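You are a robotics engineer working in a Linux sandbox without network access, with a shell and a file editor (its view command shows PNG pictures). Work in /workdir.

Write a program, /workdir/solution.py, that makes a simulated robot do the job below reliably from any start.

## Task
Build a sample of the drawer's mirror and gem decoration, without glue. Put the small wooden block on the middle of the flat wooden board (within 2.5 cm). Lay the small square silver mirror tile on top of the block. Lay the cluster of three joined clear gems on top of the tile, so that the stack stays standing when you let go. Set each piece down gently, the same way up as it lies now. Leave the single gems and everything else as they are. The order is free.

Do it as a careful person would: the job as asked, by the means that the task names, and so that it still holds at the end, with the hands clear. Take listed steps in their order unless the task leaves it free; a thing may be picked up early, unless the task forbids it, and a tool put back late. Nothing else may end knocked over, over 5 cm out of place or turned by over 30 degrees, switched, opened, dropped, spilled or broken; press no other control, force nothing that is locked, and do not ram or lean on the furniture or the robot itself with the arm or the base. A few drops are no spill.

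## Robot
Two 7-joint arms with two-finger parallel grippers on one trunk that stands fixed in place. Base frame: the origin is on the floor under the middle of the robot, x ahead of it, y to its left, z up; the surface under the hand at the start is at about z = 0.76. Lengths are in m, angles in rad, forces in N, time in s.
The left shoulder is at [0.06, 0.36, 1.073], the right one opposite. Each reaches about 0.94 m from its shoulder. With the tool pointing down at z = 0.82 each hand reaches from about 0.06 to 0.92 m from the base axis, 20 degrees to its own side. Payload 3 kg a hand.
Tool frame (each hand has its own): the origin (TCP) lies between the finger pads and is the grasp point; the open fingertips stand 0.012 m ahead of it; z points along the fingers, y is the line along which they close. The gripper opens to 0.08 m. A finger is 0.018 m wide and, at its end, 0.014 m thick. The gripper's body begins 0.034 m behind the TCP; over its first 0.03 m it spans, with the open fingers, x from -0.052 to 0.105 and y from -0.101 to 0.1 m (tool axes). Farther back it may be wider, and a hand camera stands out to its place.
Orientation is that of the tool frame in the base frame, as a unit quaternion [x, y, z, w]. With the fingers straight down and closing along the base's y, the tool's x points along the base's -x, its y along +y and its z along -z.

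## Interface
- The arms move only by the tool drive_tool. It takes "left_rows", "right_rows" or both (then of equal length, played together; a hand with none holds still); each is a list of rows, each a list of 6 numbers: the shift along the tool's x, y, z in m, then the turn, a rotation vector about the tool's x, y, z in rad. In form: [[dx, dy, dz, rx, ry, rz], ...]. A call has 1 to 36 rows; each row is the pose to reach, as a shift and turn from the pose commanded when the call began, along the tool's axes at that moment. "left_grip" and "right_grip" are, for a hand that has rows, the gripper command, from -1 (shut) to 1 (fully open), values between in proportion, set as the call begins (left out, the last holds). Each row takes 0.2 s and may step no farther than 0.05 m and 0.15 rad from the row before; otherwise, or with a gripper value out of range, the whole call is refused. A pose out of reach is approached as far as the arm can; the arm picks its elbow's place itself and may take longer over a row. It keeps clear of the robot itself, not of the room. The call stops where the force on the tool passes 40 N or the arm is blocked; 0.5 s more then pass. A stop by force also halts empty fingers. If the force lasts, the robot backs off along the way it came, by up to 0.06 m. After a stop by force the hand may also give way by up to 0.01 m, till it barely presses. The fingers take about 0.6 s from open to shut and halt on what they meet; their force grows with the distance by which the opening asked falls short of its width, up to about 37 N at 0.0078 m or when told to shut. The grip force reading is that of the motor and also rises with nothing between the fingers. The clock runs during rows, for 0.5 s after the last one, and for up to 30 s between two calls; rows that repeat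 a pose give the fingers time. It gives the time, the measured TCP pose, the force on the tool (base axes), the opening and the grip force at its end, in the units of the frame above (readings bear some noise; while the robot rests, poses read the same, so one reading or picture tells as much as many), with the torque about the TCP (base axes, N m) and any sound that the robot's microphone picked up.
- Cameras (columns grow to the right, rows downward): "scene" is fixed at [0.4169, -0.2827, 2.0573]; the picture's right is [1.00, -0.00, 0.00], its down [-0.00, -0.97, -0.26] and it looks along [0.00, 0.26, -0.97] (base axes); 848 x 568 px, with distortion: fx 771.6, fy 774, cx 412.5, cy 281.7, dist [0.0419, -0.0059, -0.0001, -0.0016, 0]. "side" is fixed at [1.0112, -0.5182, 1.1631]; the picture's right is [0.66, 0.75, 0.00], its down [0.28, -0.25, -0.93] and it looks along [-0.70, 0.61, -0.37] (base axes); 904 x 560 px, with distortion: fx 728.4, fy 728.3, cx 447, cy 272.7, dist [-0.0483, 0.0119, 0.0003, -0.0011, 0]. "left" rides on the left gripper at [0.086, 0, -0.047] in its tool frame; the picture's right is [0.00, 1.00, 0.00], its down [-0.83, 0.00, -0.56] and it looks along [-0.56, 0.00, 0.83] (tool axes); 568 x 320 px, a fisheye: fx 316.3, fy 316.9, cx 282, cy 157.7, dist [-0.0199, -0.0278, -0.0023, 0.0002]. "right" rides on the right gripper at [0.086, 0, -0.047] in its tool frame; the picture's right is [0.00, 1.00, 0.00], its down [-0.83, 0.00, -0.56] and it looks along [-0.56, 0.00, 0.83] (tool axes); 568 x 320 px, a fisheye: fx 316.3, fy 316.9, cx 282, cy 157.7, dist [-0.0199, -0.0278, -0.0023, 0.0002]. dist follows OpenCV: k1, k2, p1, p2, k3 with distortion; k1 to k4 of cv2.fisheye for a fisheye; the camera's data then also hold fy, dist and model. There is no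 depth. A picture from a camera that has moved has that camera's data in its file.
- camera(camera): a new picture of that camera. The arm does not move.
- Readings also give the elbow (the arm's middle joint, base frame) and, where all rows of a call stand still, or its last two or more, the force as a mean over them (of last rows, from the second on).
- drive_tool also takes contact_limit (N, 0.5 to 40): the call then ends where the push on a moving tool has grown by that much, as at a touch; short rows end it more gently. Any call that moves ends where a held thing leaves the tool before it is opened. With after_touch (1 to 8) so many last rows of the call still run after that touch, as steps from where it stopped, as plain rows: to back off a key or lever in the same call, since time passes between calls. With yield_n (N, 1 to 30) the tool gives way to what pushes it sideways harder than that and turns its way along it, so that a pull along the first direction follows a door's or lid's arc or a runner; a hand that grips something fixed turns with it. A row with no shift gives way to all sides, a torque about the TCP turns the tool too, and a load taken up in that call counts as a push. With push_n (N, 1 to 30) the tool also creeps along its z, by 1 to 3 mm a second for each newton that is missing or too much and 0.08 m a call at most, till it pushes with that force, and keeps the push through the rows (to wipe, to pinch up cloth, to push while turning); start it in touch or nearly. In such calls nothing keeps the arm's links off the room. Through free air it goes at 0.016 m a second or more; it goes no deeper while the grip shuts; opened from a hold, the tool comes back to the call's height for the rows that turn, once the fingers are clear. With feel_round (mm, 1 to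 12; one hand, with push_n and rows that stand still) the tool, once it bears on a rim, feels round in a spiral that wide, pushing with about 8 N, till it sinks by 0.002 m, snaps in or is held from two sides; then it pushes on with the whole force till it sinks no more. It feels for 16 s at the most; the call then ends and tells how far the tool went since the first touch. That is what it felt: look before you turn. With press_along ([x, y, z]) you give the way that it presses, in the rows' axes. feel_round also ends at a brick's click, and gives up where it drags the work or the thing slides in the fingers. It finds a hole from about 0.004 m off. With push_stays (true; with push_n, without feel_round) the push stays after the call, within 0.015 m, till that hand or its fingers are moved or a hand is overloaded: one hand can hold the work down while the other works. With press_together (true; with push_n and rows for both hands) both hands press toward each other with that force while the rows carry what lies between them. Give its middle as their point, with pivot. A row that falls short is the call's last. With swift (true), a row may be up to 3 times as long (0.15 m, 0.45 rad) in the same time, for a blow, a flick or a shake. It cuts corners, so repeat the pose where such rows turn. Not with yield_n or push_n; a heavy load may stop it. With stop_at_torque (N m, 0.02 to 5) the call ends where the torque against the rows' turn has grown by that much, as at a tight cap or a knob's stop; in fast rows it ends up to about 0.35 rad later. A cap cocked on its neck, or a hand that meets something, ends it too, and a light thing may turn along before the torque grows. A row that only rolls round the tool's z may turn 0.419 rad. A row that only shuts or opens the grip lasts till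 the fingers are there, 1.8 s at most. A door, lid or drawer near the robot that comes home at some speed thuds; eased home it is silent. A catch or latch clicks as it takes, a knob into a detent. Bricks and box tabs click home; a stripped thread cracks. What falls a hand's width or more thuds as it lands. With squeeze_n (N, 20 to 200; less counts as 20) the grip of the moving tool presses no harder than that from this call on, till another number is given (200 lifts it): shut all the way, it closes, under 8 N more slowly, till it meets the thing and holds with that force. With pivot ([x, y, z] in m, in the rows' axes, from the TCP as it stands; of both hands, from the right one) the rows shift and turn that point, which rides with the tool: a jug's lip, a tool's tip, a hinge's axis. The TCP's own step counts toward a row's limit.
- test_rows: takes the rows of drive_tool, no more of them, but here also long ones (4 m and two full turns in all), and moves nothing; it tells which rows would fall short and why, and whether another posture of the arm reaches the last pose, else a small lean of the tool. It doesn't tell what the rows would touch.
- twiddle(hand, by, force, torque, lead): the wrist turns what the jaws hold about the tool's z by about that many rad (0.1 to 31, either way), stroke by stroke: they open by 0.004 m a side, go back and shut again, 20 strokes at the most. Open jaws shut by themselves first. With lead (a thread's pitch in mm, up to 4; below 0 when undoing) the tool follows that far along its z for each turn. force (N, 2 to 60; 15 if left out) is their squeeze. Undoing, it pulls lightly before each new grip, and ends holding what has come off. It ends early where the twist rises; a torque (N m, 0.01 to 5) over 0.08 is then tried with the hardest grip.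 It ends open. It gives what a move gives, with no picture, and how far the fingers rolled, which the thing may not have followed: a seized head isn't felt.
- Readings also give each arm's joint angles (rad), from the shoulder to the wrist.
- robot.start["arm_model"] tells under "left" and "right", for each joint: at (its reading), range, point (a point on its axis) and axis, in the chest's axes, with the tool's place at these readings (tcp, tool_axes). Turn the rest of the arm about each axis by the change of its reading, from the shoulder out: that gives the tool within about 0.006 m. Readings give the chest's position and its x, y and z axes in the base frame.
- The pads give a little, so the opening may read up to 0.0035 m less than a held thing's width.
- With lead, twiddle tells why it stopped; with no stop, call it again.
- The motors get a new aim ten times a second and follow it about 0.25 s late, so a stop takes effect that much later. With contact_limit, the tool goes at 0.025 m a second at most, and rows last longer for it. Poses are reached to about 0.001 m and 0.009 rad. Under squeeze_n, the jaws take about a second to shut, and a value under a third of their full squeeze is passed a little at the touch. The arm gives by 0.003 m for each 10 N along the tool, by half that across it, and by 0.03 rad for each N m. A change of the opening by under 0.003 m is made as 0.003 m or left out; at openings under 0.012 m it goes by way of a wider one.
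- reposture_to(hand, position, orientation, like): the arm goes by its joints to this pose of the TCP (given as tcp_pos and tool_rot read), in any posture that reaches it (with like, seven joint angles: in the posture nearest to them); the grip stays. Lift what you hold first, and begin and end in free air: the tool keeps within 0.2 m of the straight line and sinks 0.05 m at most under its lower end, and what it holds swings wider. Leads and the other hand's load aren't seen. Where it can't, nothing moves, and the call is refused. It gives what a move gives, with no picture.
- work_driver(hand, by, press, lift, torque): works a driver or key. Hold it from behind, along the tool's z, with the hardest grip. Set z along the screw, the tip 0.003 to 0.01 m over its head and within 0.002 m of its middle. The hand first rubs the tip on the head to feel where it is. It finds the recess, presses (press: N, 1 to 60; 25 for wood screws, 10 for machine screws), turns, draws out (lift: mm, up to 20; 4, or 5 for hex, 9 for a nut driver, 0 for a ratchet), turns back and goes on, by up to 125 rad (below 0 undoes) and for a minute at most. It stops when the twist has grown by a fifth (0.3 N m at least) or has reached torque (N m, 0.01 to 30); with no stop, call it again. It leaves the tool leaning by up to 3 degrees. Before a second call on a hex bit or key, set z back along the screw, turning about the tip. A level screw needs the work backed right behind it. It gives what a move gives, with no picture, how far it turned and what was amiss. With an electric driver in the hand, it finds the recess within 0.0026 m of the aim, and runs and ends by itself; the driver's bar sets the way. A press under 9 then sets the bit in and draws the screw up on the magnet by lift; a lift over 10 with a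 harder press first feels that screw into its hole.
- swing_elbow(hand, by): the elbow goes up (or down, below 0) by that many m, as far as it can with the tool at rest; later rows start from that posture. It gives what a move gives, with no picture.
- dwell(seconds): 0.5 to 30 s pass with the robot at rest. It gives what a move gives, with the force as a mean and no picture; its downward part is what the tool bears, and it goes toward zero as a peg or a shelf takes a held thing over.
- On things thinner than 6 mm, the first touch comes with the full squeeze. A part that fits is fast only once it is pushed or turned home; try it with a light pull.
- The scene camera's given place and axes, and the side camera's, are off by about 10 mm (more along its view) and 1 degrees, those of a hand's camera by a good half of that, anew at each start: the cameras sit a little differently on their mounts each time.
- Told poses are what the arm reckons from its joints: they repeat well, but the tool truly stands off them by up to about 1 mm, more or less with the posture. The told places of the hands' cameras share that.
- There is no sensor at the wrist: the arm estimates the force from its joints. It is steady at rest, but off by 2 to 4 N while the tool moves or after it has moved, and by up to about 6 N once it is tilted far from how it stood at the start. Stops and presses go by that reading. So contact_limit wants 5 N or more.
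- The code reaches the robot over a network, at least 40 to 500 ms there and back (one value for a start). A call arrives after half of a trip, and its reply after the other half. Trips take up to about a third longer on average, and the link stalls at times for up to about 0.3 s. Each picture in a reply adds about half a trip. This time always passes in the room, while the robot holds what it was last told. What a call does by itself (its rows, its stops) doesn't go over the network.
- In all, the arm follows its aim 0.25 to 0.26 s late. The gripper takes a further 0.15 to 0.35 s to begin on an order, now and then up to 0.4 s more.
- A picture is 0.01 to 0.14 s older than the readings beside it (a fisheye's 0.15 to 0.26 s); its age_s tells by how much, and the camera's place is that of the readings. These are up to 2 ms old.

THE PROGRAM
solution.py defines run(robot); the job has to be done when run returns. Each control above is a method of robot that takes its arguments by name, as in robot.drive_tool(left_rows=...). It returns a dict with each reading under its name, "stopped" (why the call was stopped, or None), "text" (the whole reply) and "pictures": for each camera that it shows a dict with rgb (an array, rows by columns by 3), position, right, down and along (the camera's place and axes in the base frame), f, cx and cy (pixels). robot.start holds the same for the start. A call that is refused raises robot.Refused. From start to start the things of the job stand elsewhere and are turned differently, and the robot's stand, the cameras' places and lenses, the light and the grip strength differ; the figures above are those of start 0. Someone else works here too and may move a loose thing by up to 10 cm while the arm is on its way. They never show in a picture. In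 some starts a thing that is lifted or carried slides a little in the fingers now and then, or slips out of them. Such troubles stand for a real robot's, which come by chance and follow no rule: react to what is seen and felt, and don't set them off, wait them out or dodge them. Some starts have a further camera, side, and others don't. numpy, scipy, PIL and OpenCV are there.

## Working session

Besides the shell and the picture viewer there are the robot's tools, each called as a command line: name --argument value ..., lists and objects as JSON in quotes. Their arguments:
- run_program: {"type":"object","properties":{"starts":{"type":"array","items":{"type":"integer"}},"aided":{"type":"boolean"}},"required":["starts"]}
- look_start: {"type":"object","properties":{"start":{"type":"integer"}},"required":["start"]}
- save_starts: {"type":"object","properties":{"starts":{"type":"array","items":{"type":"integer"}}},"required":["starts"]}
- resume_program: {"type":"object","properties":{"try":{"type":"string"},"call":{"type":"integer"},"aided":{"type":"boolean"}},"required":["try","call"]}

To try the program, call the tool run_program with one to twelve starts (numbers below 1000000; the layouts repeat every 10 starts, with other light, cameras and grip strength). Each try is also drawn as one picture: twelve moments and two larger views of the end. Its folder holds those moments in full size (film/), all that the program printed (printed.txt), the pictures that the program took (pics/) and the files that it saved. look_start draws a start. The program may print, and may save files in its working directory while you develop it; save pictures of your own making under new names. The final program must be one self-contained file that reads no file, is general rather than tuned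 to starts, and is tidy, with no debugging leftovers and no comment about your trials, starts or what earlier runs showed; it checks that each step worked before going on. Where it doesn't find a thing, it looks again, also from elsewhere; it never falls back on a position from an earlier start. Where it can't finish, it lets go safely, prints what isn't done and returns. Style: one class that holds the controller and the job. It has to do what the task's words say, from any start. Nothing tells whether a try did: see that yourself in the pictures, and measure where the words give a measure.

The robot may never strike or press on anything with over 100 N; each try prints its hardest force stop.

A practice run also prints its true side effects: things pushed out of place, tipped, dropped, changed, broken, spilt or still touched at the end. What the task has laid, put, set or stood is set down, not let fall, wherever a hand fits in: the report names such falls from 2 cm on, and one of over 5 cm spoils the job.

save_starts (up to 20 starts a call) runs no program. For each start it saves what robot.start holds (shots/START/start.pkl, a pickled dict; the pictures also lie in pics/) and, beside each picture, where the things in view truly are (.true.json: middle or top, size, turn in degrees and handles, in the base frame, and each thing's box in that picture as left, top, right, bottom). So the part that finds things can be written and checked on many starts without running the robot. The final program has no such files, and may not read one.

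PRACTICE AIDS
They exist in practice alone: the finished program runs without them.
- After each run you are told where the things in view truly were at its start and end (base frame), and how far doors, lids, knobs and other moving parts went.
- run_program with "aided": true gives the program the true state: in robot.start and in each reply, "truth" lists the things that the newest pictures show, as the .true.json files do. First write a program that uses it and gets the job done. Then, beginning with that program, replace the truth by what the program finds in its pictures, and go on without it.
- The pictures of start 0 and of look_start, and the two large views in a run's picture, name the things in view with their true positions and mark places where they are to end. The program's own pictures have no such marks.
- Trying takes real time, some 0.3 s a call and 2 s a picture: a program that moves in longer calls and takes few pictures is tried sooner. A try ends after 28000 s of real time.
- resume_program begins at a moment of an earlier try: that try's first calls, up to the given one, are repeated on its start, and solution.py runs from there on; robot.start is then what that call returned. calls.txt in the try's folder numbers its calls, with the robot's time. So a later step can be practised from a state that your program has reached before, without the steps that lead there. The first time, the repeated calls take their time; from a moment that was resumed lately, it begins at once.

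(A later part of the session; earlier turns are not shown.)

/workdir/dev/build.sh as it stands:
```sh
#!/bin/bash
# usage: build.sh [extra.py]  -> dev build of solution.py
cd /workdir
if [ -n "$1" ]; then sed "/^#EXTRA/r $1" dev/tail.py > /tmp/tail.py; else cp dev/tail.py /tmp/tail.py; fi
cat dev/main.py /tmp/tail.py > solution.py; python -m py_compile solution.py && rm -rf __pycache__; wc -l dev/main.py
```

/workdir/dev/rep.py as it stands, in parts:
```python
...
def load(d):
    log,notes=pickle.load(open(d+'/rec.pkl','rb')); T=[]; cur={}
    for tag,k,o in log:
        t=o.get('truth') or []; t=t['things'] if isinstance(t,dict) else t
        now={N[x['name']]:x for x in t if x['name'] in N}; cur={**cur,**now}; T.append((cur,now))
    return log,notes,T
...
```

run_program --starts '[78,82,63,64,67,69]' --aided true

```text
start 78: the program ran to its end; ended at 280 s after 160 calls; force stops 0; side effects: none; picture: runs/031_start78/film.png
truly, at the start (base frame, m): wooden block middle [0.319, 0.321, 0.772], turned -165.0 degrees; trial board middle [0.445, -0.16, 0.764], turned 129.0 degrees; mirror tile middle [0.378, -0.315, 0.761], turned 59.0 degrees; gem cluster middle [0.456, 0.261, 0.763], turned -35.0 degrees; white dish middle [0.605, 0.225, 0.773], turned -90.0 degrees; clear gem middle [0.586, 0.238, 0.767], turned 154.0 degrees; clear gem middle [0.607, 0.221, 0.767], turned -133.0 degrees; clear gem middle [0.578, 0.213, 0.767], turned -137.0 degrees; clear gem middle [0.614, 0.243, 0.767], turned -67.0 degrees; clear gem middle [0.599, 0.197, 0.767], turned -8.0 degrees; clear gem middle [0.635, 0.227, 0.767], turned -128.0 degrees; black gem middle [0.582, 0.355, 0.767], turned 67.0 degrees; orange gem middle [0.609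, 0.359, 0.767], turned -83.0 degrees; blue dish middle [0.605, 0.375, 0.773], turned -90.0 degrees; black gem middle [0.629, 0.373, 0.767], turned 165.0 degrees; black gem middle [0.602, 0.381, 0.767], turned -136.0 degrees
truly, at the end (base frame, m): wooden block middle [0.444, -0.16, 0.781], turned 180.0 degrees; trial board middle [0.445, -0.16, 0.764], turned 129.0 degrees; mirror tile middle [0.444, -0.158, 0.794], turned 90.0 degrees; gem cluster middle [0.443, -0.16, 0.798], turned -59.0 degrees
truly, parts that move: glue gun switch slides from 0 (shut) to 10 (open) mm: 0 at the start, 0 to 0 on the way, 0 at the end; glue gun trigger slides from 0 (shut) to 14 (open) mm: -0 at the start, -0 to -0 on the way, -0 at the end
Done: block, tile and cluster stand stacked on the middle of the board.
calls 161 pics 41 cpu 14

start 82: the program ran to its end; ended at 293 s after 183 calls; force stops 0; side effects: none; picture: runs/031_start82/film.png
truly, at the start (base frame, m): wooden block middle [0.584, 0.368, 0.772], turned -97.0 degrees; trial board middle [0.673, 0.028, 0.764], turned 162.0 degrees; mirror tile middle [0.657, -0.335, 0.761], turned 90.0 degrees; gem cluster middle [0.748, 0.151, 0.763], turned 76.0 degrees; glue gun switch middle [0.955, -0.402, 0.887], slid to 0.0 (shut 0.0, open 0.01); glue stick middle [0.955, -0.452, 0.893], turned -90.0 degrees; clear gem middle [0.878, 0.313, 0.767], turned -137.0 degrees; hot glue gun middle [0.955, -0.428, 0.832], turned 90.0 degrees; clear gem middle [0.886, 0.338, 0.767], turned 154.0 degrees; clear gem middle [0.899, 0.297, 0.767], turned -8.0 degrees; glue gun trigger middle [0.955, -0.43, 0.808], slid to -0.0 (shut 0.0, open 0.014)
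truly, at the end (base frame, m): wooden block middle [0.673, 0.027, 0.781], turned -90.0 degrees; trial board middle [0.673, 0.028, 0.764], turned 162.0 degrees; mirror tile middle [0.672, 0.028, 0.794], turned 90.0 degrees; gem cluster middle [0.676, 0.026, 0.798], turned 60.0 degrees
truly, parts that move: glue gun switch slides from 0 (shut) to 10 (open) mm: 0 at the start, 0 to 0 on the way, 0 at the end; glue gun trigger slides from 0 (shut) to 14 (open) mm: -0 at the start, -0 to -0 on the way, -0 at the end
Trying again: the tile slipped out of the fingers.
Done: block, tile and cluster stand stacked on the middle of the board.
calls 184 pics 49 cpu 16

start 63: the program ran to its end; ended at 248 s after 151 calls; force stops 0; side effects: none; picture: runs/031_start63/film.png
truly, at the start (base frame, m): wooden block middle [0.636, 0.14, 0.772], turned -166.0 degrees; trial board middle [0.493, -0.04, 0.764], turned -73.0 degrees; mirror tile middle [0.44, -0.484, 0.761], turned -79.0 degrees; gem cluster middle [0.586, 0.114, 0.763], turned 166.0 degrees; glue gun switch middle [0.805, -0.502, 0.887], slid to 0.0 (shut 0.0, open 0.01); clear gem middle [0.728, 0.213, 0.767], turned -137.0 degrees; clear gem middle [0.736, 0.238, 0.767], turned 154.0 degrees; clear gem middle [0.749, 0.197, 0.767], turned -8.0 degrees; white dish middle [0.755, 0.225, 0.773], turned -90.0 degrees; glue stick middle [0.805, -0.552, 0.893], turned -90.0 degrees; clear gem middle [0.757, 0.221, 0.767], turned -133.0 degrees; clear gem middle [0.764, 0.243, 0.767], turned -67.0 degrees; hot glue gun middle [0.805, -0.528, 0.832], turned 90.0 degrees; black gem middle [0.732, 0.355, 0.767], turned 67.0 degrees; clear gem middle [0.785, 0.227, 0.767], turned -128.0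 degrees; glue gun trigger middle [0.805, -0.53, 0.808], slid to -0.0 (shut 0.0, open 0.014)
truly, at the end (base frame, m): wooden block middle [0.492, -0.04, 0.781], turned -180.0 degrees; trial board middle [0.493, -0.04, 0.764], turned -73.0 degrees; mirror tile middle [0.494, -0.041, 0.794], turned -90.0 degrees; gem cluster middle [0.496, -0.039, 0.798], turned -176.0 degrees
truly, parts that move: glue gun switch slides from 0 (shut) to 10 (open) mm: 0 at the start, 0 to 0 on the way, 0 at the end; glue gun trigger slides from 0 (shut) to 14 (open) mm: -0 at the start, -0 to -0 on the way, -0 at the end
Done: block, tile and cluster stand stacked on the middle of the board.
calls 152 pics 41 cpu 13

start 64: the program ran to its end; ended at 308 s after 166 calls; force stops 0; side effects: none; picture: runs/031_start64/film.png
truly, at the start (base frame, m): wooden block middle [0.661, 0.171, 0.772], turned -172.0 degrees; trial board middle [0.616, -0.062, 0.764], turned -51.0 degrees; mirror tile middle [0.701, -0.425, 0.761], turned -85.0 degrees; gem cluster middle [0.684, 0.273, 0.763], turned 104.0 degrees; clear gem middle [0.778, 0.263, 0.767], turned -137.0 degrees; clear gem middle [0.799, 0.247, 0.767], turned -8.0 degrees; clear gem middle [0.786, 0.288, 0.767], turned 154.0 degrees; glue gun switch middle [0.855, -0.452, 0.887], slid to 0.0 (shut 0.0, open 0.01); white dish middle [0.805, 0.275, 0.773], turned -90.0 degrees; clear gem middle [0.807, 0.271, 0.767], turned -133.0 degrees; clear gem middle [0.814, 0.293, 0.767], turned -67.0 degrees; clear gem middle [0.835, 0.277, 0.767], turned -128.0 degrees; glue stick middle [0.855, -0.502, 0.893], turned -90.0 degrees; hot glue gun middle [0.855, -0.478, 0.832], turned 90.0 degrees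; black gem middle [0.782, 0.405, 0.767], turned 67.0 degrees; glue gun trigger middle [0.855, -0.48, 0.808], slid to -0.0 (shut 0.0, open 0.014)
truly, at the end (base frame, m): wooden block middle [0.615, -0.063, 0.781], turned -180.0 degrees; trial board middle [0.616, -0.062, 0.764], turned -51.0 degrees; mirror tile middle [0.615, -0.063, 0.794], turned -90.0 degrees; gem cluster middle [0.615, -0.062, 0.798], turned 122.0 degrees
truly, parts that move: glue gun switch slides from 0 (shut) to 10 (open) mm: 0 at the start, 0 to 0 on the way, 0 at the end; glue gun trigger slides from 0 (shut) to 14 (open) mm: -0 at the start, -0 to -0 on the way, -0 at the end
Trying again: the block is no longer where it was.
Done: block, tile and cluster stand stacked on the middle of the board.
calls 167 pics 47 cpu 15

start 67: the program ran to its end; ended at 264 s after 160 calls; force stops 0; side effects: none; picture: runs/031_start67/film.png
truly, at the start (base frame, m): wooden block middle [0.58, 0.473, 0.772], turned -15.0 degrees; trial board middle [0.579, -0.064, 0.764], turned -132.0 degrees; mirror tile middle [0.468, -0.327, 0.761], turned -69.0 degrees; gem cluster middle [0.49, 0.17, 0.763], turned -37.0 degrees; glue gun switch middle [0.805, -0.402, 0.887], slid to 0.0 (shut 0.0, open 0.01); glue stick middle [0.805, -0.452, 0.893], turned -90.0 degrees; clear gem middle [0.728, 0.313, 0.767], turned -137.0 degrees; clear gem middle [0.736, 0.338, 0.767], turned 155.0 degrees; hot glue gun middle [0.805, -0.428, 0.832], turned 90.0 degrees; clear gem middle [0.749, 0.297, 0.767], turned -8.0 degrees; white dish middle [0.755, 0.325, 0.773], turned -90.0 degrees; clear gem middle [0.757, 0.321, 0.767], turned -133.0 degrees; glue gun trigger middle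 [0.805, -0.43, 0.808], slid to -0.0 (shut 0.0, open 0.014); clear gem middle [0.764, 0.343, 0.767], turned -67.0 degrees; black gem middle [0.732, 0.455, 0.767], turned 67.0 degrees; clear gem middle [0.785, 0.327, 0.767], turned -128.0 degrees
truly, at the end (base frame, m): wooden block middle [0.577, -0.065, 0.781], turned 0.0 degrees; trial board middle [0.579, -0.064, 0.764], turned -131.0 degrees; mirror tile middle [0.581, -0.062, 0.794], turned -90.0 degrees; gem cluster middle [0.575, -0.067, 0.798], turned -62.0 degrees
truly, parts that move: glue gun switch slides from 0 (shut) to 10 (open) mm: 0 at the start, 0 to 0 on the way, 0 at the end; glue gun trigger slides from 0 (shut) to 14 (open) mm: -0 at the start, -0 to -0 on the way, -0 at the end
Done: block, tile and cluster stand stacked on the middle of the board.
calls 161 pics 41 cpu 14

start 69: the program ran to its end; ended at 470 s after 250 calls; force stops 1, the hardest at 40 N; side effects: none; picture: runs/031_start69/film.png
truly, at the start (base frame, m): wooden block middle [0.44, 0.295, 0.772], turned -107.0 degrees; trial board middle [0.571, -0.059, 0.764], turned 116.0 degrees; mirror tile middle [0.503, -0.212, 0.761], turned -133.0 degrees; gem cluster middle [0.591, 0.187, 0.763], turned 100.0 degrees; clear gem middle [0.728, 0.263, 0.767], turned -137.0 degrees; clear gem middle [0.736, 0.288, 0.767], turned 154.0 degrees; clear gem middle [0.749, 0.247, 0.767], turned -8.0 degrees; white dish middle [0.755, 0.275, 0.773], turned -90.0 degrees; clear gem middle [0.757, 0.271, 0.767], turned -133.0 degrees; clear gem middle [0.764, 0.293, 0.767], turned -67.0 degrees; clear gem middle [0.785, 0.277, 0.767], turned -128.0 degrees; black gem middle [0.732, 0.405, 0.767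], turned 67.0 degrees; orange gem middle [0.759, 0.409, 0.767], turned -83.0 degrees; blue dish middle [0.755, 0.425, 0.773], turned -90.0 degrees; orange gem middle [0.73, 0.442, 0.767], turned 91.0 degrees; black gem middle [0.752, 0.431, 0.767], turned -136.0 degrees
truly, at the end (base frame, m): wooden block middle [0.572, -0.06, 0.781], turned -90.0 degrees; trial board middle [0.571, -0.059, 0.764], turned 116.0 degrees; mirror tile middle [0.574, -0.061, 0.794], turned -180.0 degrees; gem cluster middle [0.577, -0.059, 0.798], turned 119.0 degrees
truly, parts that move: glue gun switch slides from 0 (shut) to 10 (open) mm: 0 at the start, 0 to 0 on the way, 0 at the end; glue gun trigger slides from 0 (shut) to 14 (open) mm: -0 at the start, -0 to -0 on the way, -0 at the end
Trying again: the tile slipped out of the fingers.
Done: block, tile and cluster stand stacked on the middle of the board.
calls 251 pics 63 cpu 19
```

```bash
cd /workdir/dev; python ev.py ../runs/031_start69 | cut -c1-190 | head -120
```

```text
22 find b0.68(1 -0 0) b0.70(1 -0 0) b0.65(2 -1 0) b0.69(1 -0 0) 
32 pick b0.87(2 -0 0) 
40 carry b0.00(2 -1 0) b0.00(2 -0 -0) b0.00(3 0 -1)  |bl 568 -59 791 y-90
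47 set_down   |bl 569 -59 781 y-90
51 see_on_stack b0.69(1 -0 0) b0.62(0 0 0) 
76 find t0.92(2 -1 0) t0.92(2 -1 0) t0.92(2 -1 0) t0.89(2 -1 0) 
86 pick t0.68(1 -2 0) STOP 
97 carry STOP  |ti 535 -187 761 y-121
101 take_stock[5] b0.18(far) b0.17(far) b0.21(far) b0.17(far)  |bl 618 -117 781 y-91
116 see_on_stack b0.19(far) b0.17(far) b0.21(far) b0.18(far) 
127 find b0.51(2 -1 0) b0.59(1 -1 0) b0.70(1 -2 0) b0.73(2 -1 0) 
152 pick b0.69(3 -1 0) 
160 carry b0.00(-1 1 1)  |bl 572 -61 789 y-90
163 set_down   |bl 572 -60 781 y-89
167 see_on_stack b0.71(2 -2 0) b0.57(1 -1 0) 
172 find t0.93(2 -1 0) t0.93(2 -1 0) t0.92(2 -2 0) t0.90(2 -1 0) 
182 pick t0.81(2 -0 0) 
191 carry b0.63(3 -1 0) t0.00(0 -1 1)  |ti 574 -61 800 y-180
199 set_down   |ti 574 -61 794 y-180
205 see_on_stack t0.80(2 -0 0) t0.95(1 0 0) 
211 find c0.74(0 0 0) c0.78(1 0 0) c0.75(1 -0 0) c0.74(1 1 0) 
222 pick c0.71(1 0 0) 
231 carry t0.82(2 1 0) c0.00(1 0 -0)  |cl 577 -59 805 y119
239 set_down   |cl 577 -59 798 y119
243 see_on_stack c0.67(1 -0 0) c0.72(1 0 0) 
```

View /workdir/runs/031_start69/film.png

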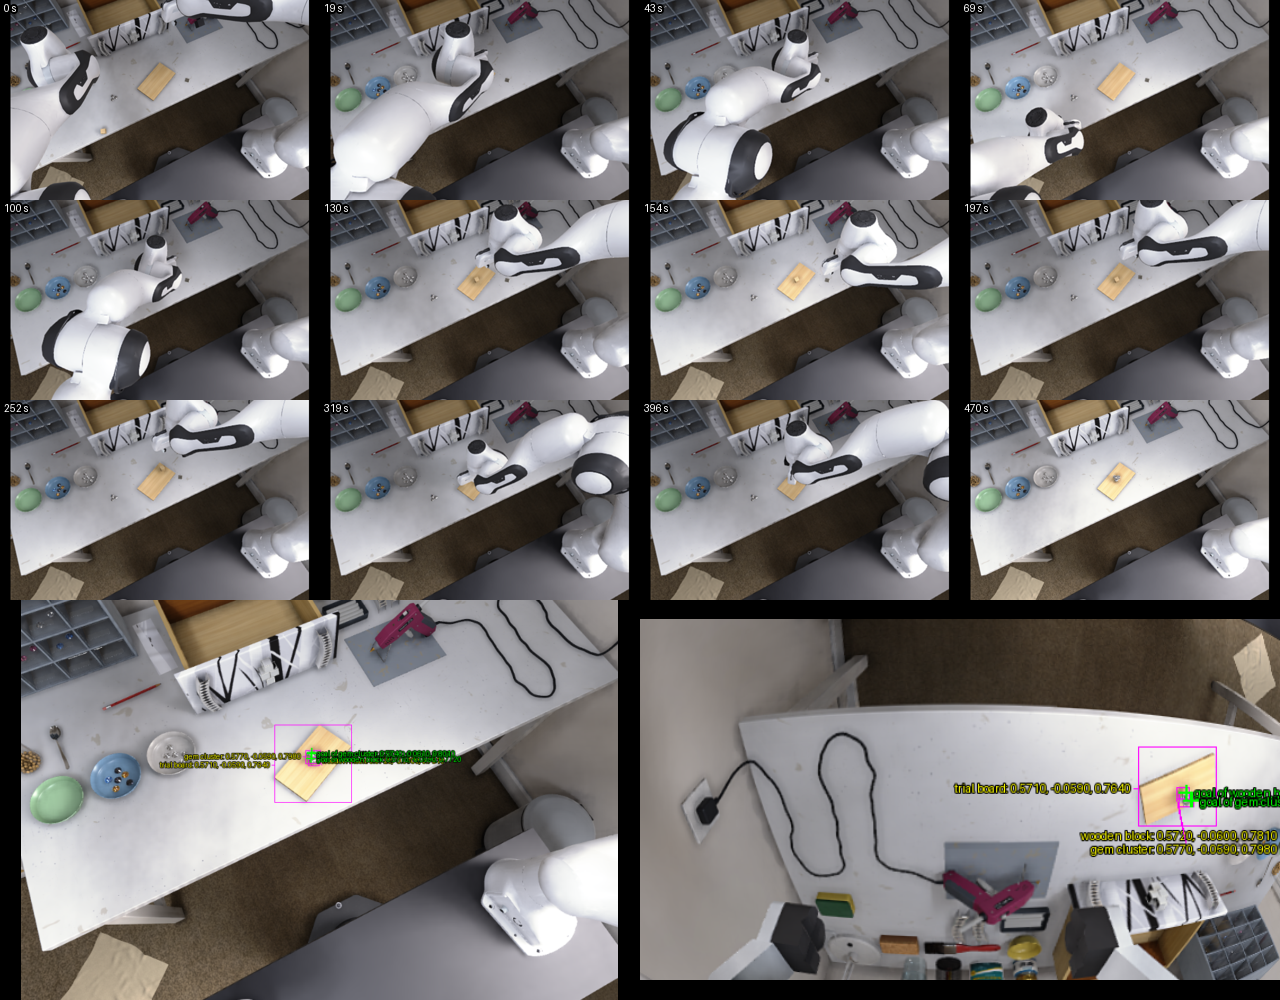

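```bash
cd /workdir/dev; python rep.py ../runs/031_start69 -a -t 84 104 | cut -c1-220
```

```text
84 find/search/close_in/confirm/travel/fly/move r t165.4 [0.505, -0.2128, 0.8997] w0.0801 g0.0 F2.2
85 find/search/close_in/confirm f:t 0.89(2.3 -1.0 0 -0°)
86 pick/travel/fly/move r t168.5 [0.5049, -0.2131, 0.8997] w0.0801 g0.1 F0.9
87 pick/travel/fly/move r t173.6 [0.5058, -0.2132, 0.7997] w0.0801 g0.0 F1.4
88 pick f:t 0.68(1.3 -1.7 0 -0°)
89 pick/set_opening r t176.6 [0.5059, -0.2132, 0.7999] w0.0345 g0.1 F1.5
90 pick/move r t177.9 [0.5045, -0.2138, 0.8] w0.0345 g0.1 F1.2
91 pick/feel_down r t180.6 [0.5037, -0.2138, 0.7751] w0.0345 g0.0 F1.7
92 pick/feel_down r t183.2 [0.5047, -0.2141, 0.7731] w0.0345 g0.1 F2.3 STOP the force on the tool changed by
93 pick/close_on/set_opening r t184.5 [0.5037, -0.2136, 0.773] w0.0304 g0.6 F1.9 STOP the force on the tool passed its
94 pick/close_on/set_opening r t185.9 [0.5035, -0.2138, 0.773] w0.0304 g0.1 F1.4
95 pick/close_on/set_opening r t187.9 [0.5035, -0.2138, 0.773] w0.0236 g16.2 F1.3 |tile ([0.502, -0.213, 0.762], -134.0, 1)
96 pick/close_on/set_opening r t189.4 [0.5035, -0.2138, 0.773] w0.0236 g17.2 F1.4
97 carry_to_stack/move_piece/move r t190.5 [0.5031, -0.2137, 0.7905] w0.0236 g16.9 F-0.7 |tile ([0.501, -0.212, 0.779], -134.0, 1)
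98 carry_to_stack/move_piece/move r t192.1 [0.5609, -0.1712, 0.7896] w0.0179 g0.0 F1.1 STOP the held thing left the tool; th |tile ([0.535, -0.187, 0.761], -121.0, 0)
99 let_go/withdraw/set_opening r t193.6 [0.561, -0.1711, 0.7896] w0.0269 g0.0 F1.4
100 let_go/withdraw r t195.7 [0.5612, -0.1721, 0.8248] w0.0269 g0.1 F-1.1
101 take_stock/find_board/travel/fly/move r t197.3 [0.5607, -0.1716, 0.97] w0.0269 g0.0 F-0.8
102 take_stock/find_board/travel/fly/move r t199.1 [0.5414, -0.0596, 0.97] w0.0269 g0.0 F1.6
103 take_stock/find_board/open_fully/set_opening r t200.7 [0.5414, -0.0598, 0.9701] w0.0801 g0.1 F1.6
```

```bash
cd /workdir/runs; ls 031_start69; python - <<'E'
import pickle,glob,re
n=0;tot=0
for d in sorted(glob.glob('0[1-3]*')):
    try: log,notes=pickle.load(open(d+'/rec.pkl','rb'))
    except Exception as e: continue
    tot+=1
    for i,(c,k,o) in enumerate(log):
        s=o.get('stopped')
        if s and 'passed' in s:
            print(d,i,c[-50:],s[:140]); n+=1
print(n,tot)
E
```

```text
calls.txt
film
film.png
pics
printed.txt
rec.pkl
solution.py
019_start45 489 lay/pick/set_opening stopped in row 1 (right hand): the force on the tool passed its limit at 40 N (the readings are from after the stop); the commanded pose is 
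019_start47 144 lay/pick/feel_down stopped in row 9 (right hand): the force on the tool passed its limit at 40 N (the readings are from after the stop); the commanded pose is 
022_start54 385 lay/pick/close_on/set_opening stopped in row 1 (left hand): the force on the tool passed its limit at 40 N (the readings are from after the stop); the commanded pose is n
028_start72 146 travel/fly/move stopped in row 5 (left hand): the force on the tool passed its limit at 40 N (the readings are from after the stop) (hand on the other arm);
031_start69 93 lay/pick/close_on/set_opening stopped in row 1 (right hand): the force on the tool passed its limit at 40 N (the readings are from after the stop); the commanded pose is 
5 49
```

```bash
cd /workdir/dev; python rep.py ../runs/019_start45 -a -t 484 494 | cut -c1-200;  python rep.py ../runs/028_start72 -a 143 148 | cut -c1-200; python rep.py ../runs/019_start47 -a 141 148 | cut -c1-200; python - <<'E'
import pickle
log,n=pickle.load(open('../runs/028_start72/rec.pkl','rb'))
o=log[146][2]; print({k:o[k] for k in o if 'tcp_pos' in k or 'elbow' in k}); print(o['stopped'])
log,n=pickle.load(open('../runs/019_start45/rec.pkl','rb'))
o=log[489][2]; print(o['text'][:900]); print(log[489][1])
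E
```

```text
484 pick f:c 0.70(0.5 0.5 0 0°)
485 pick/set_opening r t824.6 [0.5281, 0.0045, 0.8121] w0.0498 g0.1 F-0.8
486 pick/move r t825.8 [0.5333, 0.0057, 0.8123] w0.0468 g0.0 F-1.0
487 pick/feel_down r t828.5 [0.5332, 0.0065, 0.7838] w0.0468 g0.0 F0.3
488 pick/feel_down r t831.5 [0.533, 0.0064, 0.7808] w0.0468 g0.0 F1.5 STOP the force on the tool changed by |board ([0.529, -0.055, 0.764], -86.0, 0)
489 pick/set_opening r t832.8 [0.5329, 0.0064, 0.7809] w0.0409 g0.0 F0.6 STOP the force on the tool passed its
490 pick/set_opening r t834.1 [0.5329, 0.0064, 0.7809] w0.0409 g0.0 F0.4
491 pick/set_opening r t835.6 [0.533, 0.0064, 0.781] w0.0358 g17.7 F0.3 |cluster ([0.525, 0.011, 0.773], -118.0, 2)
492 pick/set_opening r t837.0 [0.533, 0.0064, 0.781] w0.0358 g17.3 F0.4 |cluster ([0.526, 0.011, 0.773], -118.0, 2)
493 move_piece/move r t838.0 [0.5332, 0.0066, 0.7879] w0.0358 g17.8 F-2.3 |cluster ([0.526, 0.011, 0.78], -118.0, 2)
494 move_piece/move r t839.5 [0.5752, 0.0123, 0.7875] w0.0358 g17.9 F0.2 |cluster ([0.568, 0.017, 0.779], -122.0, 2)
143 travel/fly/move r t346.7 [0.2897, 0.3596, 0.8152] w0.08 g0.1 F0.0
144 travel/fly/move r t348.7 [0.2902, 0.3599, 0.8154] w0.08 g0.1 F-0.7
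145 travel/fly/move r t351.1 [0.2907, 0.3602, 0.7748] w0.08 g0.1 F-0.5
146 travel/fly/move r t353.0 [0.2905, 0.3599, 0.9678] w0.08 g0.0 F-2.4 STOP the force on the tool passed its
147 travel/fly/move r t356.4 [0.4508, -0.1, 0.9689] w0.08 g0.1 F2.1
148 travel/fly/move r t358.9 [0.3195, -0.3201, 0.9695] w0.08 g0.0 F0.0
141 pick/set_opening r t233.8 [0.4462, -0.3898, 0.7994] w0.0338 g0.0 F-0.4
142 pick/move r t234.8 [0.4511, -0.3854, 0.7992] w0.0338 g0.1 F-1.4
143 pick/feel_down r t237.2 [0.4511, -0.3857, 0.7755] w0.0338 g0.1 F0.0
144 pick/feel_down r t239.5 [0.4511, -0.3857, 0.7721] w0.0338 g0.3 F0.7 STOP the force on the tool passed its
145 pick/set_opening r t241.1 [0.4512, -0.3858, 0.7721] w0.0237 g18.1 F0.2
146 pick/set_opening r t242.3 [0.4512, -0.3857, 0.7721] w0.0237 g17.2 F0.1
147 move_piece/move r t243.1 [0.451, -0.3858, 0.7879] w0.0237 g18.1 F-1.6
148 move_piece/move r t246.9 [0.6274, -0.1361, 0.7897] w0.0237 g17.6 F0.7
{'left_tcp_pos': [0.3016, 0.5502, 1.0498], 'left_elbow': [-0.1649, 0.5809, 1.159], 'right_tcp_pos': [0.2905, 0.3599, 0.9678], 'right_elbow': [0.1681, -0.0998, 1.2379]}
stopped in row 5 (left hand): the force on the tool passed its limit at 40 N (the readings are from after the stop) (hand on the other arm); the commanded pose is now the measured one
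time_s: 832.8
left_tcp_pos: [0.3011, 0.5507, 1.0499]
left_tool_rot: [0.002, 1.0, 0.0, -0.001]
left_ft_force: [-1.8, 2.6, 0.1]
left_mean force: [-1.94, 2.4, 0.27]
left_torque: [-0.11, -0.2, 0.0]
left_width: 0.0798
left_gripper_force: 0.0
left_joint angles: [-0.23, -0.833, -0.417, 2.798, -0.335, 1.154, -0.382]
left_elbow: [-0.1262, 0.3512, 1.341]
right_tcp_pos: [0.5329, 0.0064, 0.7809]
right_tool_rot: [-0.042, 0.999, 0.0, 0.001]
right_ft_force: [-1.5, -0.5, 0.6]
right_mean force: [-1.89, -0.12, 2.35]
right_torque: [0.07, -0.05, -0.05]
right_width: 0.0409
right_gripper_force: 0.0
right_joint angles: [0.506, 0.625, 0.145, 2.011, -0.175, 0.517, 0.691]
right_elbow: [0.274, -0.228, 1.281]
right joints allow a turn about the tool's z of: [2.094, -4.887]
chest position: [0.0001, -0.0002, 1.0731]
chest axes: [[1.0, 0.0, 0.0], [0.0, 1.0, 0.0], [0.0, 0.0, 1.0]]
stops so far: 1, the hardest at 40 N
s
{'squeeze_n': 20, 'right_grip': -0.15500000000000014, 'right_rows': [[0.0, 0.0, 0.0, 0.0, 0.0, 0.0]]}
```

```bash
cd /workdir/dev; awk 'length>110{print FILENAME":"FNR": "length}' main.py; python - <<'E'
import ast,re
s=open('main.py').read(); t=ast.parse(s)
names=[n.id for a in t.body if isinstance(a,ast.Assign) for x in a.targets for n in ast.walk(x) if isinstance(n,ast.Name)]
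for n in names:
    if len(re.findall(r'\b%s\b'%n,s))<2: print('unused const',n)
for f in ast.walk(t):
    if isinstance(f,ast.FunctionDef):
        if len(re.findall(r'\b%s\b'%f.name,s))<2: print('unused def',f.name)
        st={n.id for n in ast.walk(f) if isinstance(n,ast.Name) and isinstance(n.ctx,ast.Store)}|{a.arg for a in f.args.args}
        ld={n.id for n in ast.walk(f) if isinstance(n,ast.Name) and isinstance(n.ctx,ast.Load)}
        u=st-ld-{'_'}
        if u: print(f.name,u)
print(set(a for a in re.findall(r'self\.(\w+) =',s) if len(re.findall(r'self\.%s\b'%a,s))<2))
E
grep -n "#" main.py | grep -v -- "-----"
```

```text
main.py:865: 111
main.py:877: 112
main.py:1102: 112
unused def __init__
set()
18:# The things of the job.
29:# Where they are to end.
33:# The robot.
678:            # Once handled, it may lie face down and show the plain backs of its gems.
1010:            # A fingertip may bear on the block as well, and would drag it along as it opens.
```

```bash
cd /workdir/dev; cat x_drop2.py; ./build.sh dev/x_drop2.py
```

```text
    DROPS={'block':1,'tile':1,'cluster':1}
    def due(s):
        s.n=getattr(s,'n',Counter()); s.rng=getattr(s,'rng',None) or np.random.default_rng(int(abs(s.robot.start['left_tcp_pos'][0])*1e5))
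        s.n[s.held.piece]+=1; return s.n[s.held.piece]<=s.DROPS[s.held.piece]
    def drop(s):
        s.set_opening(s.reading('width')+0.012,rest=2); s.note('DROP',s.held.piece); s.check_hold()
    def carry_block(s):
        if s.due():
            here=s.held_pose()[:2]; loc=s.turned(here-s.board[:2],-s.board[2])
            k=(abs(loc)-BOARD_HALF).argmax(); p=np.clip(loc+s.rng.uniform(-.02,.02,2),-BOARD_HALF+.01,BOARD_HALF-.01)
            p[k]=np.sign(loc[k])*(BOARD_HALF[k]+s.rng.uniform(0.002,.009))
            s.move_piece(here,CARRY_LEVEL); s.move_piece(s.board[:2]+s.turned(p,s.board[2]),CARRY_LEVEL,s.rng.uniform(-.6,.6)); s.drop()
        super().carry_block()
    def move_piece(s,xy,level,*a,**k):
        if _sys._getframe(1).f_code.co_name=='carry_to_stack' and np.linalg.norm(xy-s.stack_middle())<1e-6 and s.due():
            d=s.held_pose()[:2]-xy; r=s.rng.uniform(*{'tile':(.013,.022),'cluster':(.012,.028)}[s.held.piece])
            super().move_piece(xy+d/np.linalg.norm(d)*r,level); s.drop()
        super().move_piece(xy,level,*a,**k)
1233 dev/main.py
```

run_program --starts '[70,71,73,76]' --aided true

```text
start 70: the program ran to its end; ended at 810 s after 489 calls; force stops 0; side effects: none; picture: runs/032_start70/film.png
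truly, at the start (base frame, m): wooden block middle [0.64, 0.292, 0.772], turned 8.0 degrees; trial board middle [0.522, 0.038, 0.764], turned -137.0 degrees; mirror tile middle [0.518, -0.268, 0.761], turned 168.0 degrees; gem cluster middle [0.452, 0.213, 0.763], turned 113.0 degrees; clear gem middle [0.728, 0.263, 0.767], turned -137.0 degrees; clear gem middle [0.736, 0.288, 0.767], turned 154.0 degrees; clear gem middle [0.749, 0.247, 0.767], turned -8.0 degrees; white dish middle [0.755, 0.275, 0.773], turned -90.0 degrees; glue gun switch middle [0.805, -0.452, 0.887], slid to 0.0 (shut 0.0, open 0.01); clear gem middle [0.757, 0.271, 0.767], turned -133.0 degrees; clear gem middle [0.764, 0.293, 0.767], turned -67.0 degrees; black gem middle [0.732, 0.405, 0.767], turned 67.0 degrees; clear gem middle [0.785, 0.277, 0.767], turned -128.0 degrees; orange gem middle [0.73, 0.442, 0.767], turned 91.0 degrees; orange gem middle [0.759, 0.409, 0.767], turned -83.0 degrees; blue dish middle [0.755, 0.425, 0.773], turned -90.0 degrees
truly, at the end (base frame, m): wooden block middle [0.52, 0.038, 0.781], turned 91.0 degrees; trial board middle [0.522, 0.037, 0.764], turned -137.0 degrees; mirror tile middle [0.522, 0.04, 0.794], turned -90.0 degrees; gem cluster middle [0.526, 0.037, 0.798], turned 59.0 degrees
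truly, parts that move: glue gun switch slides from 0 (shut) to 10 (open) mm: 0 at the start, 0 to 0 on the way, 0 at the end; glue gun trigger slides from 0 (shut) to 14 (open) mm: -0 at the start, -0 to -0 on the way, -0 at the end
Trying again: the block slipped out of the fingers.
Trying again: the tile slipped out of the fingers.
Trying again: the tile slipped out of the fingers.
Trying again: the tile slipped out of the fingers.
Trying again: the cluster slipped out of the fingers.
Done: block, tile and cluster stand stacked on the middle of the board.
calls 490 pics 110 cpu 40

start 71: the program ran to its end; ended at 883 s after 442 calls; force stops 0; side effects: none; picture: runs/032_start71/film.png
truly, at the start (base frame, m): wooden block middle [0.539, 0.427, 0.772], turned 133.0 degrees; trial board middle [0.605, 0.137, 0.764], turned -6.0 degrees; mirror tile middle [0.493, -0.065, 0.761], turned -163.0 degrees; gem cluster middle [0.608, 0.257, 0.763], turned -8.0 degrees; orange gem middle [0.73, 0.492, 0.767], turned 91.0 degrees; black gem middle [0.732, 0.455, 0.767], turned 67.0 degrees; black gem middle [0.752, 0.481, 0.767], turned -136.0 degrees; blue dish middle [0.755, 0.475, 0.773], turned -90.0 degrees; orange gem middle [0.759, 0.459, 0.767], turned -83.0 degrees; blue gem middle [0.763, 0.502, 0.767], turned -90.0 degrees; clear gem middle [0.736, 0.338, 0.767], turned 154.0 degrees; clear gem middle [0.728, 0.313, 0.767], turned -137.0 degrees; black gem middle [0.779, 0.473, 0.767], turned 165.0 degrees; green dish middle [0.755, 0.625, 0.773], turned -90.0 degrees; white dish middle [0.755, 0.325, 0.773], turned -90.0 degrees; clear gem middle [0.764, 0.343, 0.767], turned -67.0 degrees
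truly, at the end (base frame, m): wooden block middle [0.603, 0.138, 0.781], turned -180.0 degrees; trial board middle [0.606, 0.138, 0.764], turned -6.0 degrees; mirror tile middle [0.601, 0.138, 0.794], turned 92.0 degrees; gem cluster middle [0.6, 0.136, 0.798], turned -59.0 degrees
truly, parts that move: glue gun switch slides from 0 (shut) to 10 (open) mm: 0 at the start, 0 to 0 on the way, 0 at the end; glue gun trigger slides from 0 (shut) to 14 (open) mm: -0 at the start, -0 to -0 on the way, -0 at the end
Trying again: the block is no longer where it was.
Trying again: the block slipped out of the fingers.
Trying again: the tile slipped out of the fingers.
Trying again: the cluster slipped out of the fingers.
Done: block, tile and cluster stand stacked on the middle of the board.
calls 443 pics 93 cpu 36

start 73: the program ran to its end; ended at 758 s after 463 calls; force stops 0; side effects: none; picture: runs/032_start73/film.png
truly, at the start (base frame, m): wooden block middle [0.636, 0.14, 0.772], turned -166.0 degrees; trial board middle [0.493, -0.04, 0.764], turned -73.0 degrees; mirror tile middle [0.44, -0.484, 0.761], turned -79.0 degrees; gem cluster middle [0.586, 0.114, 0.763], turned 166.0 degrees; glue gun switch middle [0.805, -0.502, 0.887], slid to 0.0 (shut 0.0, open 0.01); glue stick middle [0.805, -0.552, 0.893], turned -90.0 degrees; hot glue gun middle [0.805, -0.528, 0.832], turned 90.0 degrees; clear gem middle [0.728, 0.213, 0.767], turned -137.0 degrees; glue gun trigger middle [0.805, -0.53, 0.808], slid to -0.0 (shut 0.0, open 0.014); clear gem middle [0.749, 0.197, 0.767], turned -8.0 degrees; clear gem middle [0.736, 0.238, 0.767], turned 154.0 degrees; silicone mat middle [0.805, -0.5, 0.761], turned -90.0 degrees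; white dish middle [0.755, 0.225, 0.773], turned -90.0 degrees; clear gem middle [0.757, 0.221, 0.767], turned -133.0 degrees; clear gem middle [0.764, 0.243, 0.767], turned -67.0 degrees; clear gem middle [0.785, 0.227, 0.767], turned -128.0 degrees
truly, at the end (base frame, m): wooden block middle [0.501, -0.115, 0.781], turned 179.0 degrees; trial board middle [0.501, -0.116, 0.764], turned -74.0 degrees; mirror tile middle [0.502, -0.114, 0.794], turned -1.0 degrees; gem cluster middle [0.508, -0.123, 0.798], turned 0.0 degrees
truly, parts that move: glue gun switch slides from 0 (shut) to 10 (open) mm: 0 at the start, 0 to 0 on the way, 0 at the end; glue gun trigger slides from 0 (shut) to 14 (open) mm: -0 at the start, -0 to -0 on the way, -0 at the end
Trying again: the block slipped out of the fingers.
Trying again: the block is no longer where it was.
Trying again: the tile slipped out of the fingers.
Trying again: the cluster slipped out of the fingers.
Done: block, tile and cluster stand stacked on the middle of the board.
calls 464 pics 95 cpu 36

start 76: the program ran to its end; ended at 897 s after 526 calls; force stops 0; side effects: gem cluster tipped; picture: runs/032_start76/film.png
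truly, at the start (base frame, m): wooden block middle [0.562, 0.497, 0.772], turned -118.0 degrees; trial board middle [0.66, 0.05, 0.764], turned 14.0 degrees; mirror tile middle [0.496, -0.22, 0.761], turned 26.0 degrees; gem cluster middle [0.504, 0.289, 0.763], turned -173.0 degrees; clear gem middle [0.728, 0.313, 0.767], turned -137.0 degrees; clear gem middle [0.736, 0.338, 0.767], turned 155.0 degrees; black gem middle [0.732, 0.455, 0.767], turned 67.0 degrees; orange gem middle [0.73, 0.492, 0.767], turned 91.0 degrees; white dish middle [0.755, 0.325, 0.773], turned -90.0 degrees; clear gem middle [0.749, 0.297, 0.767], turned -8.0 degrees; clear gem middle [0.757, 0.321, 0.767], turned -133.0 degrees; clear gem middle [0.764, 0.343, 0.767], turned -67.0 degrees; blue dish middle [0.755, 0.475, 0.773], turned -90.0 degrees; orange gem middle [0.759, 0.459, 0.767], turned -83.0 degrees; black gem middle [0.752, 0.481, 0.767], turned -136.0 degrees; clear gem middle [0.785, 0.327, 0.767], turned -128.0 degrees
truly, at the end (base frame, m): wooden block middle [0.717, 0.09, 0.781], turned -88.0 degrees; trial board middle [0.66, 0.049, 0.764], turned 14.0 degrees; mirror tile middle [0.599, 0.007, 0.77], turned 90.0 degrees; gem cluster middle [0.697, 0.068, 0.772], turned 42.0 degrees
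truly, parts that move: glue gun switch slides from 0 (shut) to 10 (open) mm: 0 at the start, 0 to 0 on the way, 0 at the end; glue gun trigger slides from 0 (shut) to 14 (open) mm: -0 at the start, -0 to -0 on the way, -0 at the end
Trying again: the block slipped out of the fingers.
Trying again: the tile slipped out of the fingers.
Trying again: the cluster slipped out of the fingers.
Trying again: the cluster may be leaning on the stack, which has to come down.
Giving up: the cluster was not found.
Not done: the block, tile, cluster could not be put in place.
calls 527 pics 154 cpu 61
```

```bash
cd /workdir/dev; python ev.py ../runs/032_start76 | cut -c1-200 | tail -62
```

```text
22 find b0.83(1 0 0) b0.81(1 -0 0) b0.81(1 0 0) b0.81(1 -0 0) 
32 pick b0.82(2 -0 0) 
40 lay/move_piece/move STOP  |bl 568 473 772 y-118
48 find b0.80(0 0 0) b0.81(1 0 0) b0.81(1 1 0) b0.81(1 1 0) 
73 pick b0.79(1 0 0) 
80 carry b0.00(1 -0 -0) b0.00(1 1 -0) b0.00(1 0 -1)  |bl 660 50 791 y-90
87 set_down   |bl 659 50 781 y-90
90 see_on_stack b0.58(2 0 0) b0.51(1 0 0) 
115 find t0.84(1 2 0) t0.85(1 2 0) t0.84(1 2 0) t0.85(0 2 0) 
125 pick t0.72(-0 3 0)  |ti 493 -219 761 y26
134 carry b0.66(1 3 0)  |ti 693 45 770 y-179 t180
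144 take_stock[7] t0.89(-10 -6 24) t0.92(-11 10 24) t0.92(-8 1 24) b0.76(1 2 0) b0.74(-0 3 0) 
165 see_on_stack t0.63(-19 -0 24) t0.89(-10 -7 24) t0.92(-11 10 24) t0.91(-8 1 24) 
176 find t0.88(1 3 0) t0.96(0 3 0) t0.99(-1 2 0) t0.90(-0 2 0) 
186 pick t0.62(2 2 0)  |ti 695 48 771 y-178 t180
194 turn_over   |ti 597 11 770 y90
217 find t0.77(2 0 0) t0.83(1 0 0) t0.74(1 0 0) t0.75(2 0 0) 
228 pick t0.87(2 0 0) 
236 carry b0.55(1 1 0) t0.00(1 0 1)  |ti 661 49 800 y90
245 set_down   |ti 661 49 794 y90
249 see_on_stack t0.75(2 1 0) t0.80(1 1 0) 
255 find c0.71(-0 1 0) c0.75(0 0 0) c0.74(0 -0 0) c0.72(0 0 0) 
265 pick c0.69(1 0 0) 
274 carry t0.64(2 -1 0)  |cl 698 70 772 y44 t180
284 take_stock[7] c0.40(far) c0.25(far) c0.43(-14 -6 26) t0.69(2 1 0) t0.76(1 1 0) 
305 see_on_stack c0.44(far) c0.41(far) c0.21(-17 -6 26) c0.43(-13 -6 26) 
323 take_stock[5] b0.35(-0 5 0) b0.34(8 6 0) b0.48(4 -10 0) b0.64(12 1 0) 
336 clear_away[69] c0.23(far) c0.20(far) c0.46(far) c0.33(far) c0.35(far)  |bl 717 90 781 y-88 |ti 599 7 770 y90
```

```bash
cd /workdir/dev; python ev.py ../runs/032_start73 | cut -c1-200 | tail -22
```

```text
220 take_stock[7] t0.69(-10 -7 24) t0.80(-10 9 24) t0.57(-8 1 24) b0.77(1 2 0) b0.59(-0 2 0) 
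241 see_on_stack t0.57(-15 2 24) t0.71(-10 -7 24) t0.70(-11 8 24) t0.71(-8 1 24) 
252 find t0.82(-1 1 0) t0.98(-1 2 0) t0.89(-0 1 0) t0.85(-0 1 0) 
262 pick t0.56(3 2 0) 
271 turn_over   |ti 506 -41 770 y0
294 find t0.84(2 0 0) t0.86(2 1 0) t0.81(2 -1 0) t0.81(3 0 0) 
305 pick t0.68(4 0 0) 
314 carry b0.54(5 -1 0) t0.00(5 -1 1)  |ti 504 -115 801 y0
322 set_down   |ti 503 -116 794 y0
327 see_on_stack t0.78(5 1 0) t0.86(3 4 0) 
333 find c0.73(1 1 0) c0.75(2 2 0) c0.71(2 -0 0) c0.73(2 0 0) 
343 pick c0.66(4 -0 0) 
352 carry t0.67(6 -1 0)  |cl 536 -73 772 y124 t180
361 take_stock[7] c0.24(far) c0.15(far) c0.02(far) t0.79(5 1 0) t0.80(3 4 0) 
382 find c0.68(2 1 0) c0.68(2 1 0) c0.70(2 1 0) c0.70(2 -1 0) c0.71(3 -0 0) 
392 pick c0.67(4 0 0) 
401 turn_over   |cl 507 -44 772 y-34
423 find c0.72(-1 1 0) c0.71(0 1 0) c0.72(-1 1 0) c0.68(0 1 0) 
434 pick c0.65(-0 1 0) 
443 carry t0.77(2 0 0) c0.00(-0 1 0)  |cl 508 -124 805 y0
451 set_down   |cl 508 -123 798 y0
455 see_on_stack c0.55(0 1 0) c0.59(-0 2 0) 
```

```bash
cd /workdir/dev; python rep.py ../runs/032_start76 -t 305 323 | cut -c1-330;  python rep.py ../runs/032_start76 -t 323 420 | cut -c1-260 | head -50; cat t27.py
```

```text
307 find/see_on_stack/confirm f:c 0.44(far)
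310 find/see_on_stack/confirm f:c 0.41(far)
312 find/see_on_stack/confirm f:c 0.21(-16.6 -5.5 26 12°)
315 find/see_on_stack/confirm f:c 0.43(-13.4 -5.9 26 -47°)
327 take_stock/see_on_stack/confirm f:b 0.35(-0.2 5.3 0 43°)
330 take_stock/see_on_stack/confirm f:b 0.34(7.6 5.7 0 -42°)
332 take_stock/see_on_stack/confirm f:b 0.48(4.1 -9.8 0 -3°)
335 take_stock/see_on_stack/confirm f:b 0.64(12.2 0.9 0 12°)
338 clear_away/find/see_on_stack/confirm f:t 0.71(2.3 0.4 0 0°)
341 clear_away/find/see_on_stack/confirm f:t 0.77(1.6 1.0 0 0°)
344 clear_away/pick f:t 0.75(2.4 0.6 0 0°)
348 clear_away/pick/close_on/set_opening |block ([0.66, 0.05, 0.781], -89.0, 0) |tile ([0.661, 0.049, 0.795], 90.0, 0)
350 clear_away/set_aside/move_piece/move |tile ([0.662, 0.049, 0.804], 90.0, 1)
351 clear_away/set_aside/move_piece/move |tile ([0.598, 0.008, 0.805], 90.0, 0)
352 clear_away/set_aside/move_piece/move |tile ([0.598, 0.007, 0.79], 90.0, 1)
353 clear_away/set_aside/set_down/feel_down |tile ([0.598, 0.008, 0.784], 90.0, 0)
354 clear_away/set_aside/set_down/feel_down l t606.6 [0.6007, 0.0071, 0.7812] w0.0234 g18.1 F0.9 STOP the force on the tool changed by |tile ([0.599, 0.007, 0.771], 90.0, 0)
355 clear_away/set_aside/set_down |tile ([0.599, 0.007, 0.772], 90.0, 0)
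356 clear_away/set_aside/set_down/withdraw/set_opening |tile ([0.599, 0.007, 0.77], 90.0, 0)
360 clear_away/find/see_on_stack/confirm f:b 0.72(1.5 -0.2 0 -0°)
364 clear_away/find/see_on_stack/confirm f:b 0.64(1.5 0.4 0 -0°)
367 clear_away/pick f:b 0.68(1.9 0.0 0 1°)
373 clear_away/set_aside/move_piece/move |block ([0.66, 0.05, 0.798], -88.0, 0)
374 clear_away/set_aside/move_piece/move |block ([0.718, 0.09, 0.798], -88.0, 1)
375 clear_away/set_aside/set_down/feel_down |block ([0.719, 0.091, 0.795], -89.0, 0)
376 clear_away/set_aside/set_down/feel_down l t644.8 [0.7198, 0.0901, 0.7926] w0.0217 g17.8 F0.4 STOP the force on the tool changed by |block ([0.718, 0.09, 0.781], -88.0, 0) |cluster ([0.697, 0.068, 0.772], 42.0, 180)
377 clear_away/set_aside/set_down/withdraw/set_opening |block ([0.717, 0.09, 0.781], -88.0, 0)
382 clear_away/find/see_on_stack/confirm f:c 0.44(-16.0 1.3 26 -5°)
385 clear_away/find/see_on_stack/confirm f:c 0.37(-11.8 -8.4 26 -4°)
387 clear_away/find/see_on_stack/confirm f:c 0.22(-19.4 -4.8 26 -1°)
390 clear_away/find/see_on_stack/confirm f:c 0.32(-13.6 -4.6 26 -48°)
402 clear_away/find/search f:c 0.22(far) f:c 0.20(far) f:c 0.22(far)
410 clear_away/find/search f:c 0.22(far) f:c 0.31(far) f:c 0.10(far)
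412 clear_away/find/search f:c 0.34(far) f:c 0.23(far) f:c 0.24(far)
414 clear_away/find/search f:c 0.32(far) f:c 0.36(far) f:c 0.24(far)
416 clear_away/find/search f:c 0.08(far) f:c 0.18(far) f:c 0.05(far)
418 clear_away/find/search f:c 0.31(far) f:c 0.14(far) f:c 0.30(far)
420 clear_away/find/search f:c 0.30(far) f:c 0.17(far) f:c 0.21(far)
import sys; sys.path.insert(0,'/workdir/dev')
from rep import *
import cv2
log,notes,T=load(sys.argv[1]); ims=[]
for i in map(int,sys.argv[2:]):
    tag,k,o=log[i]; im=cv2.resize(o['pictures'][k['camera']]['rgb'][...,::-1].copy(),(568,320)); cv2.putText(im,str(i),(5,20),0,.7,(0,0,255),2); ims.append(im)
while len(ims)%3: ims.append(ims[0]*0)
cv2.imwrite('/tmp/m.png',np.vstack([np.hstack(ims[i:i+3]) for i in range(0,len(ims),3)]))
```

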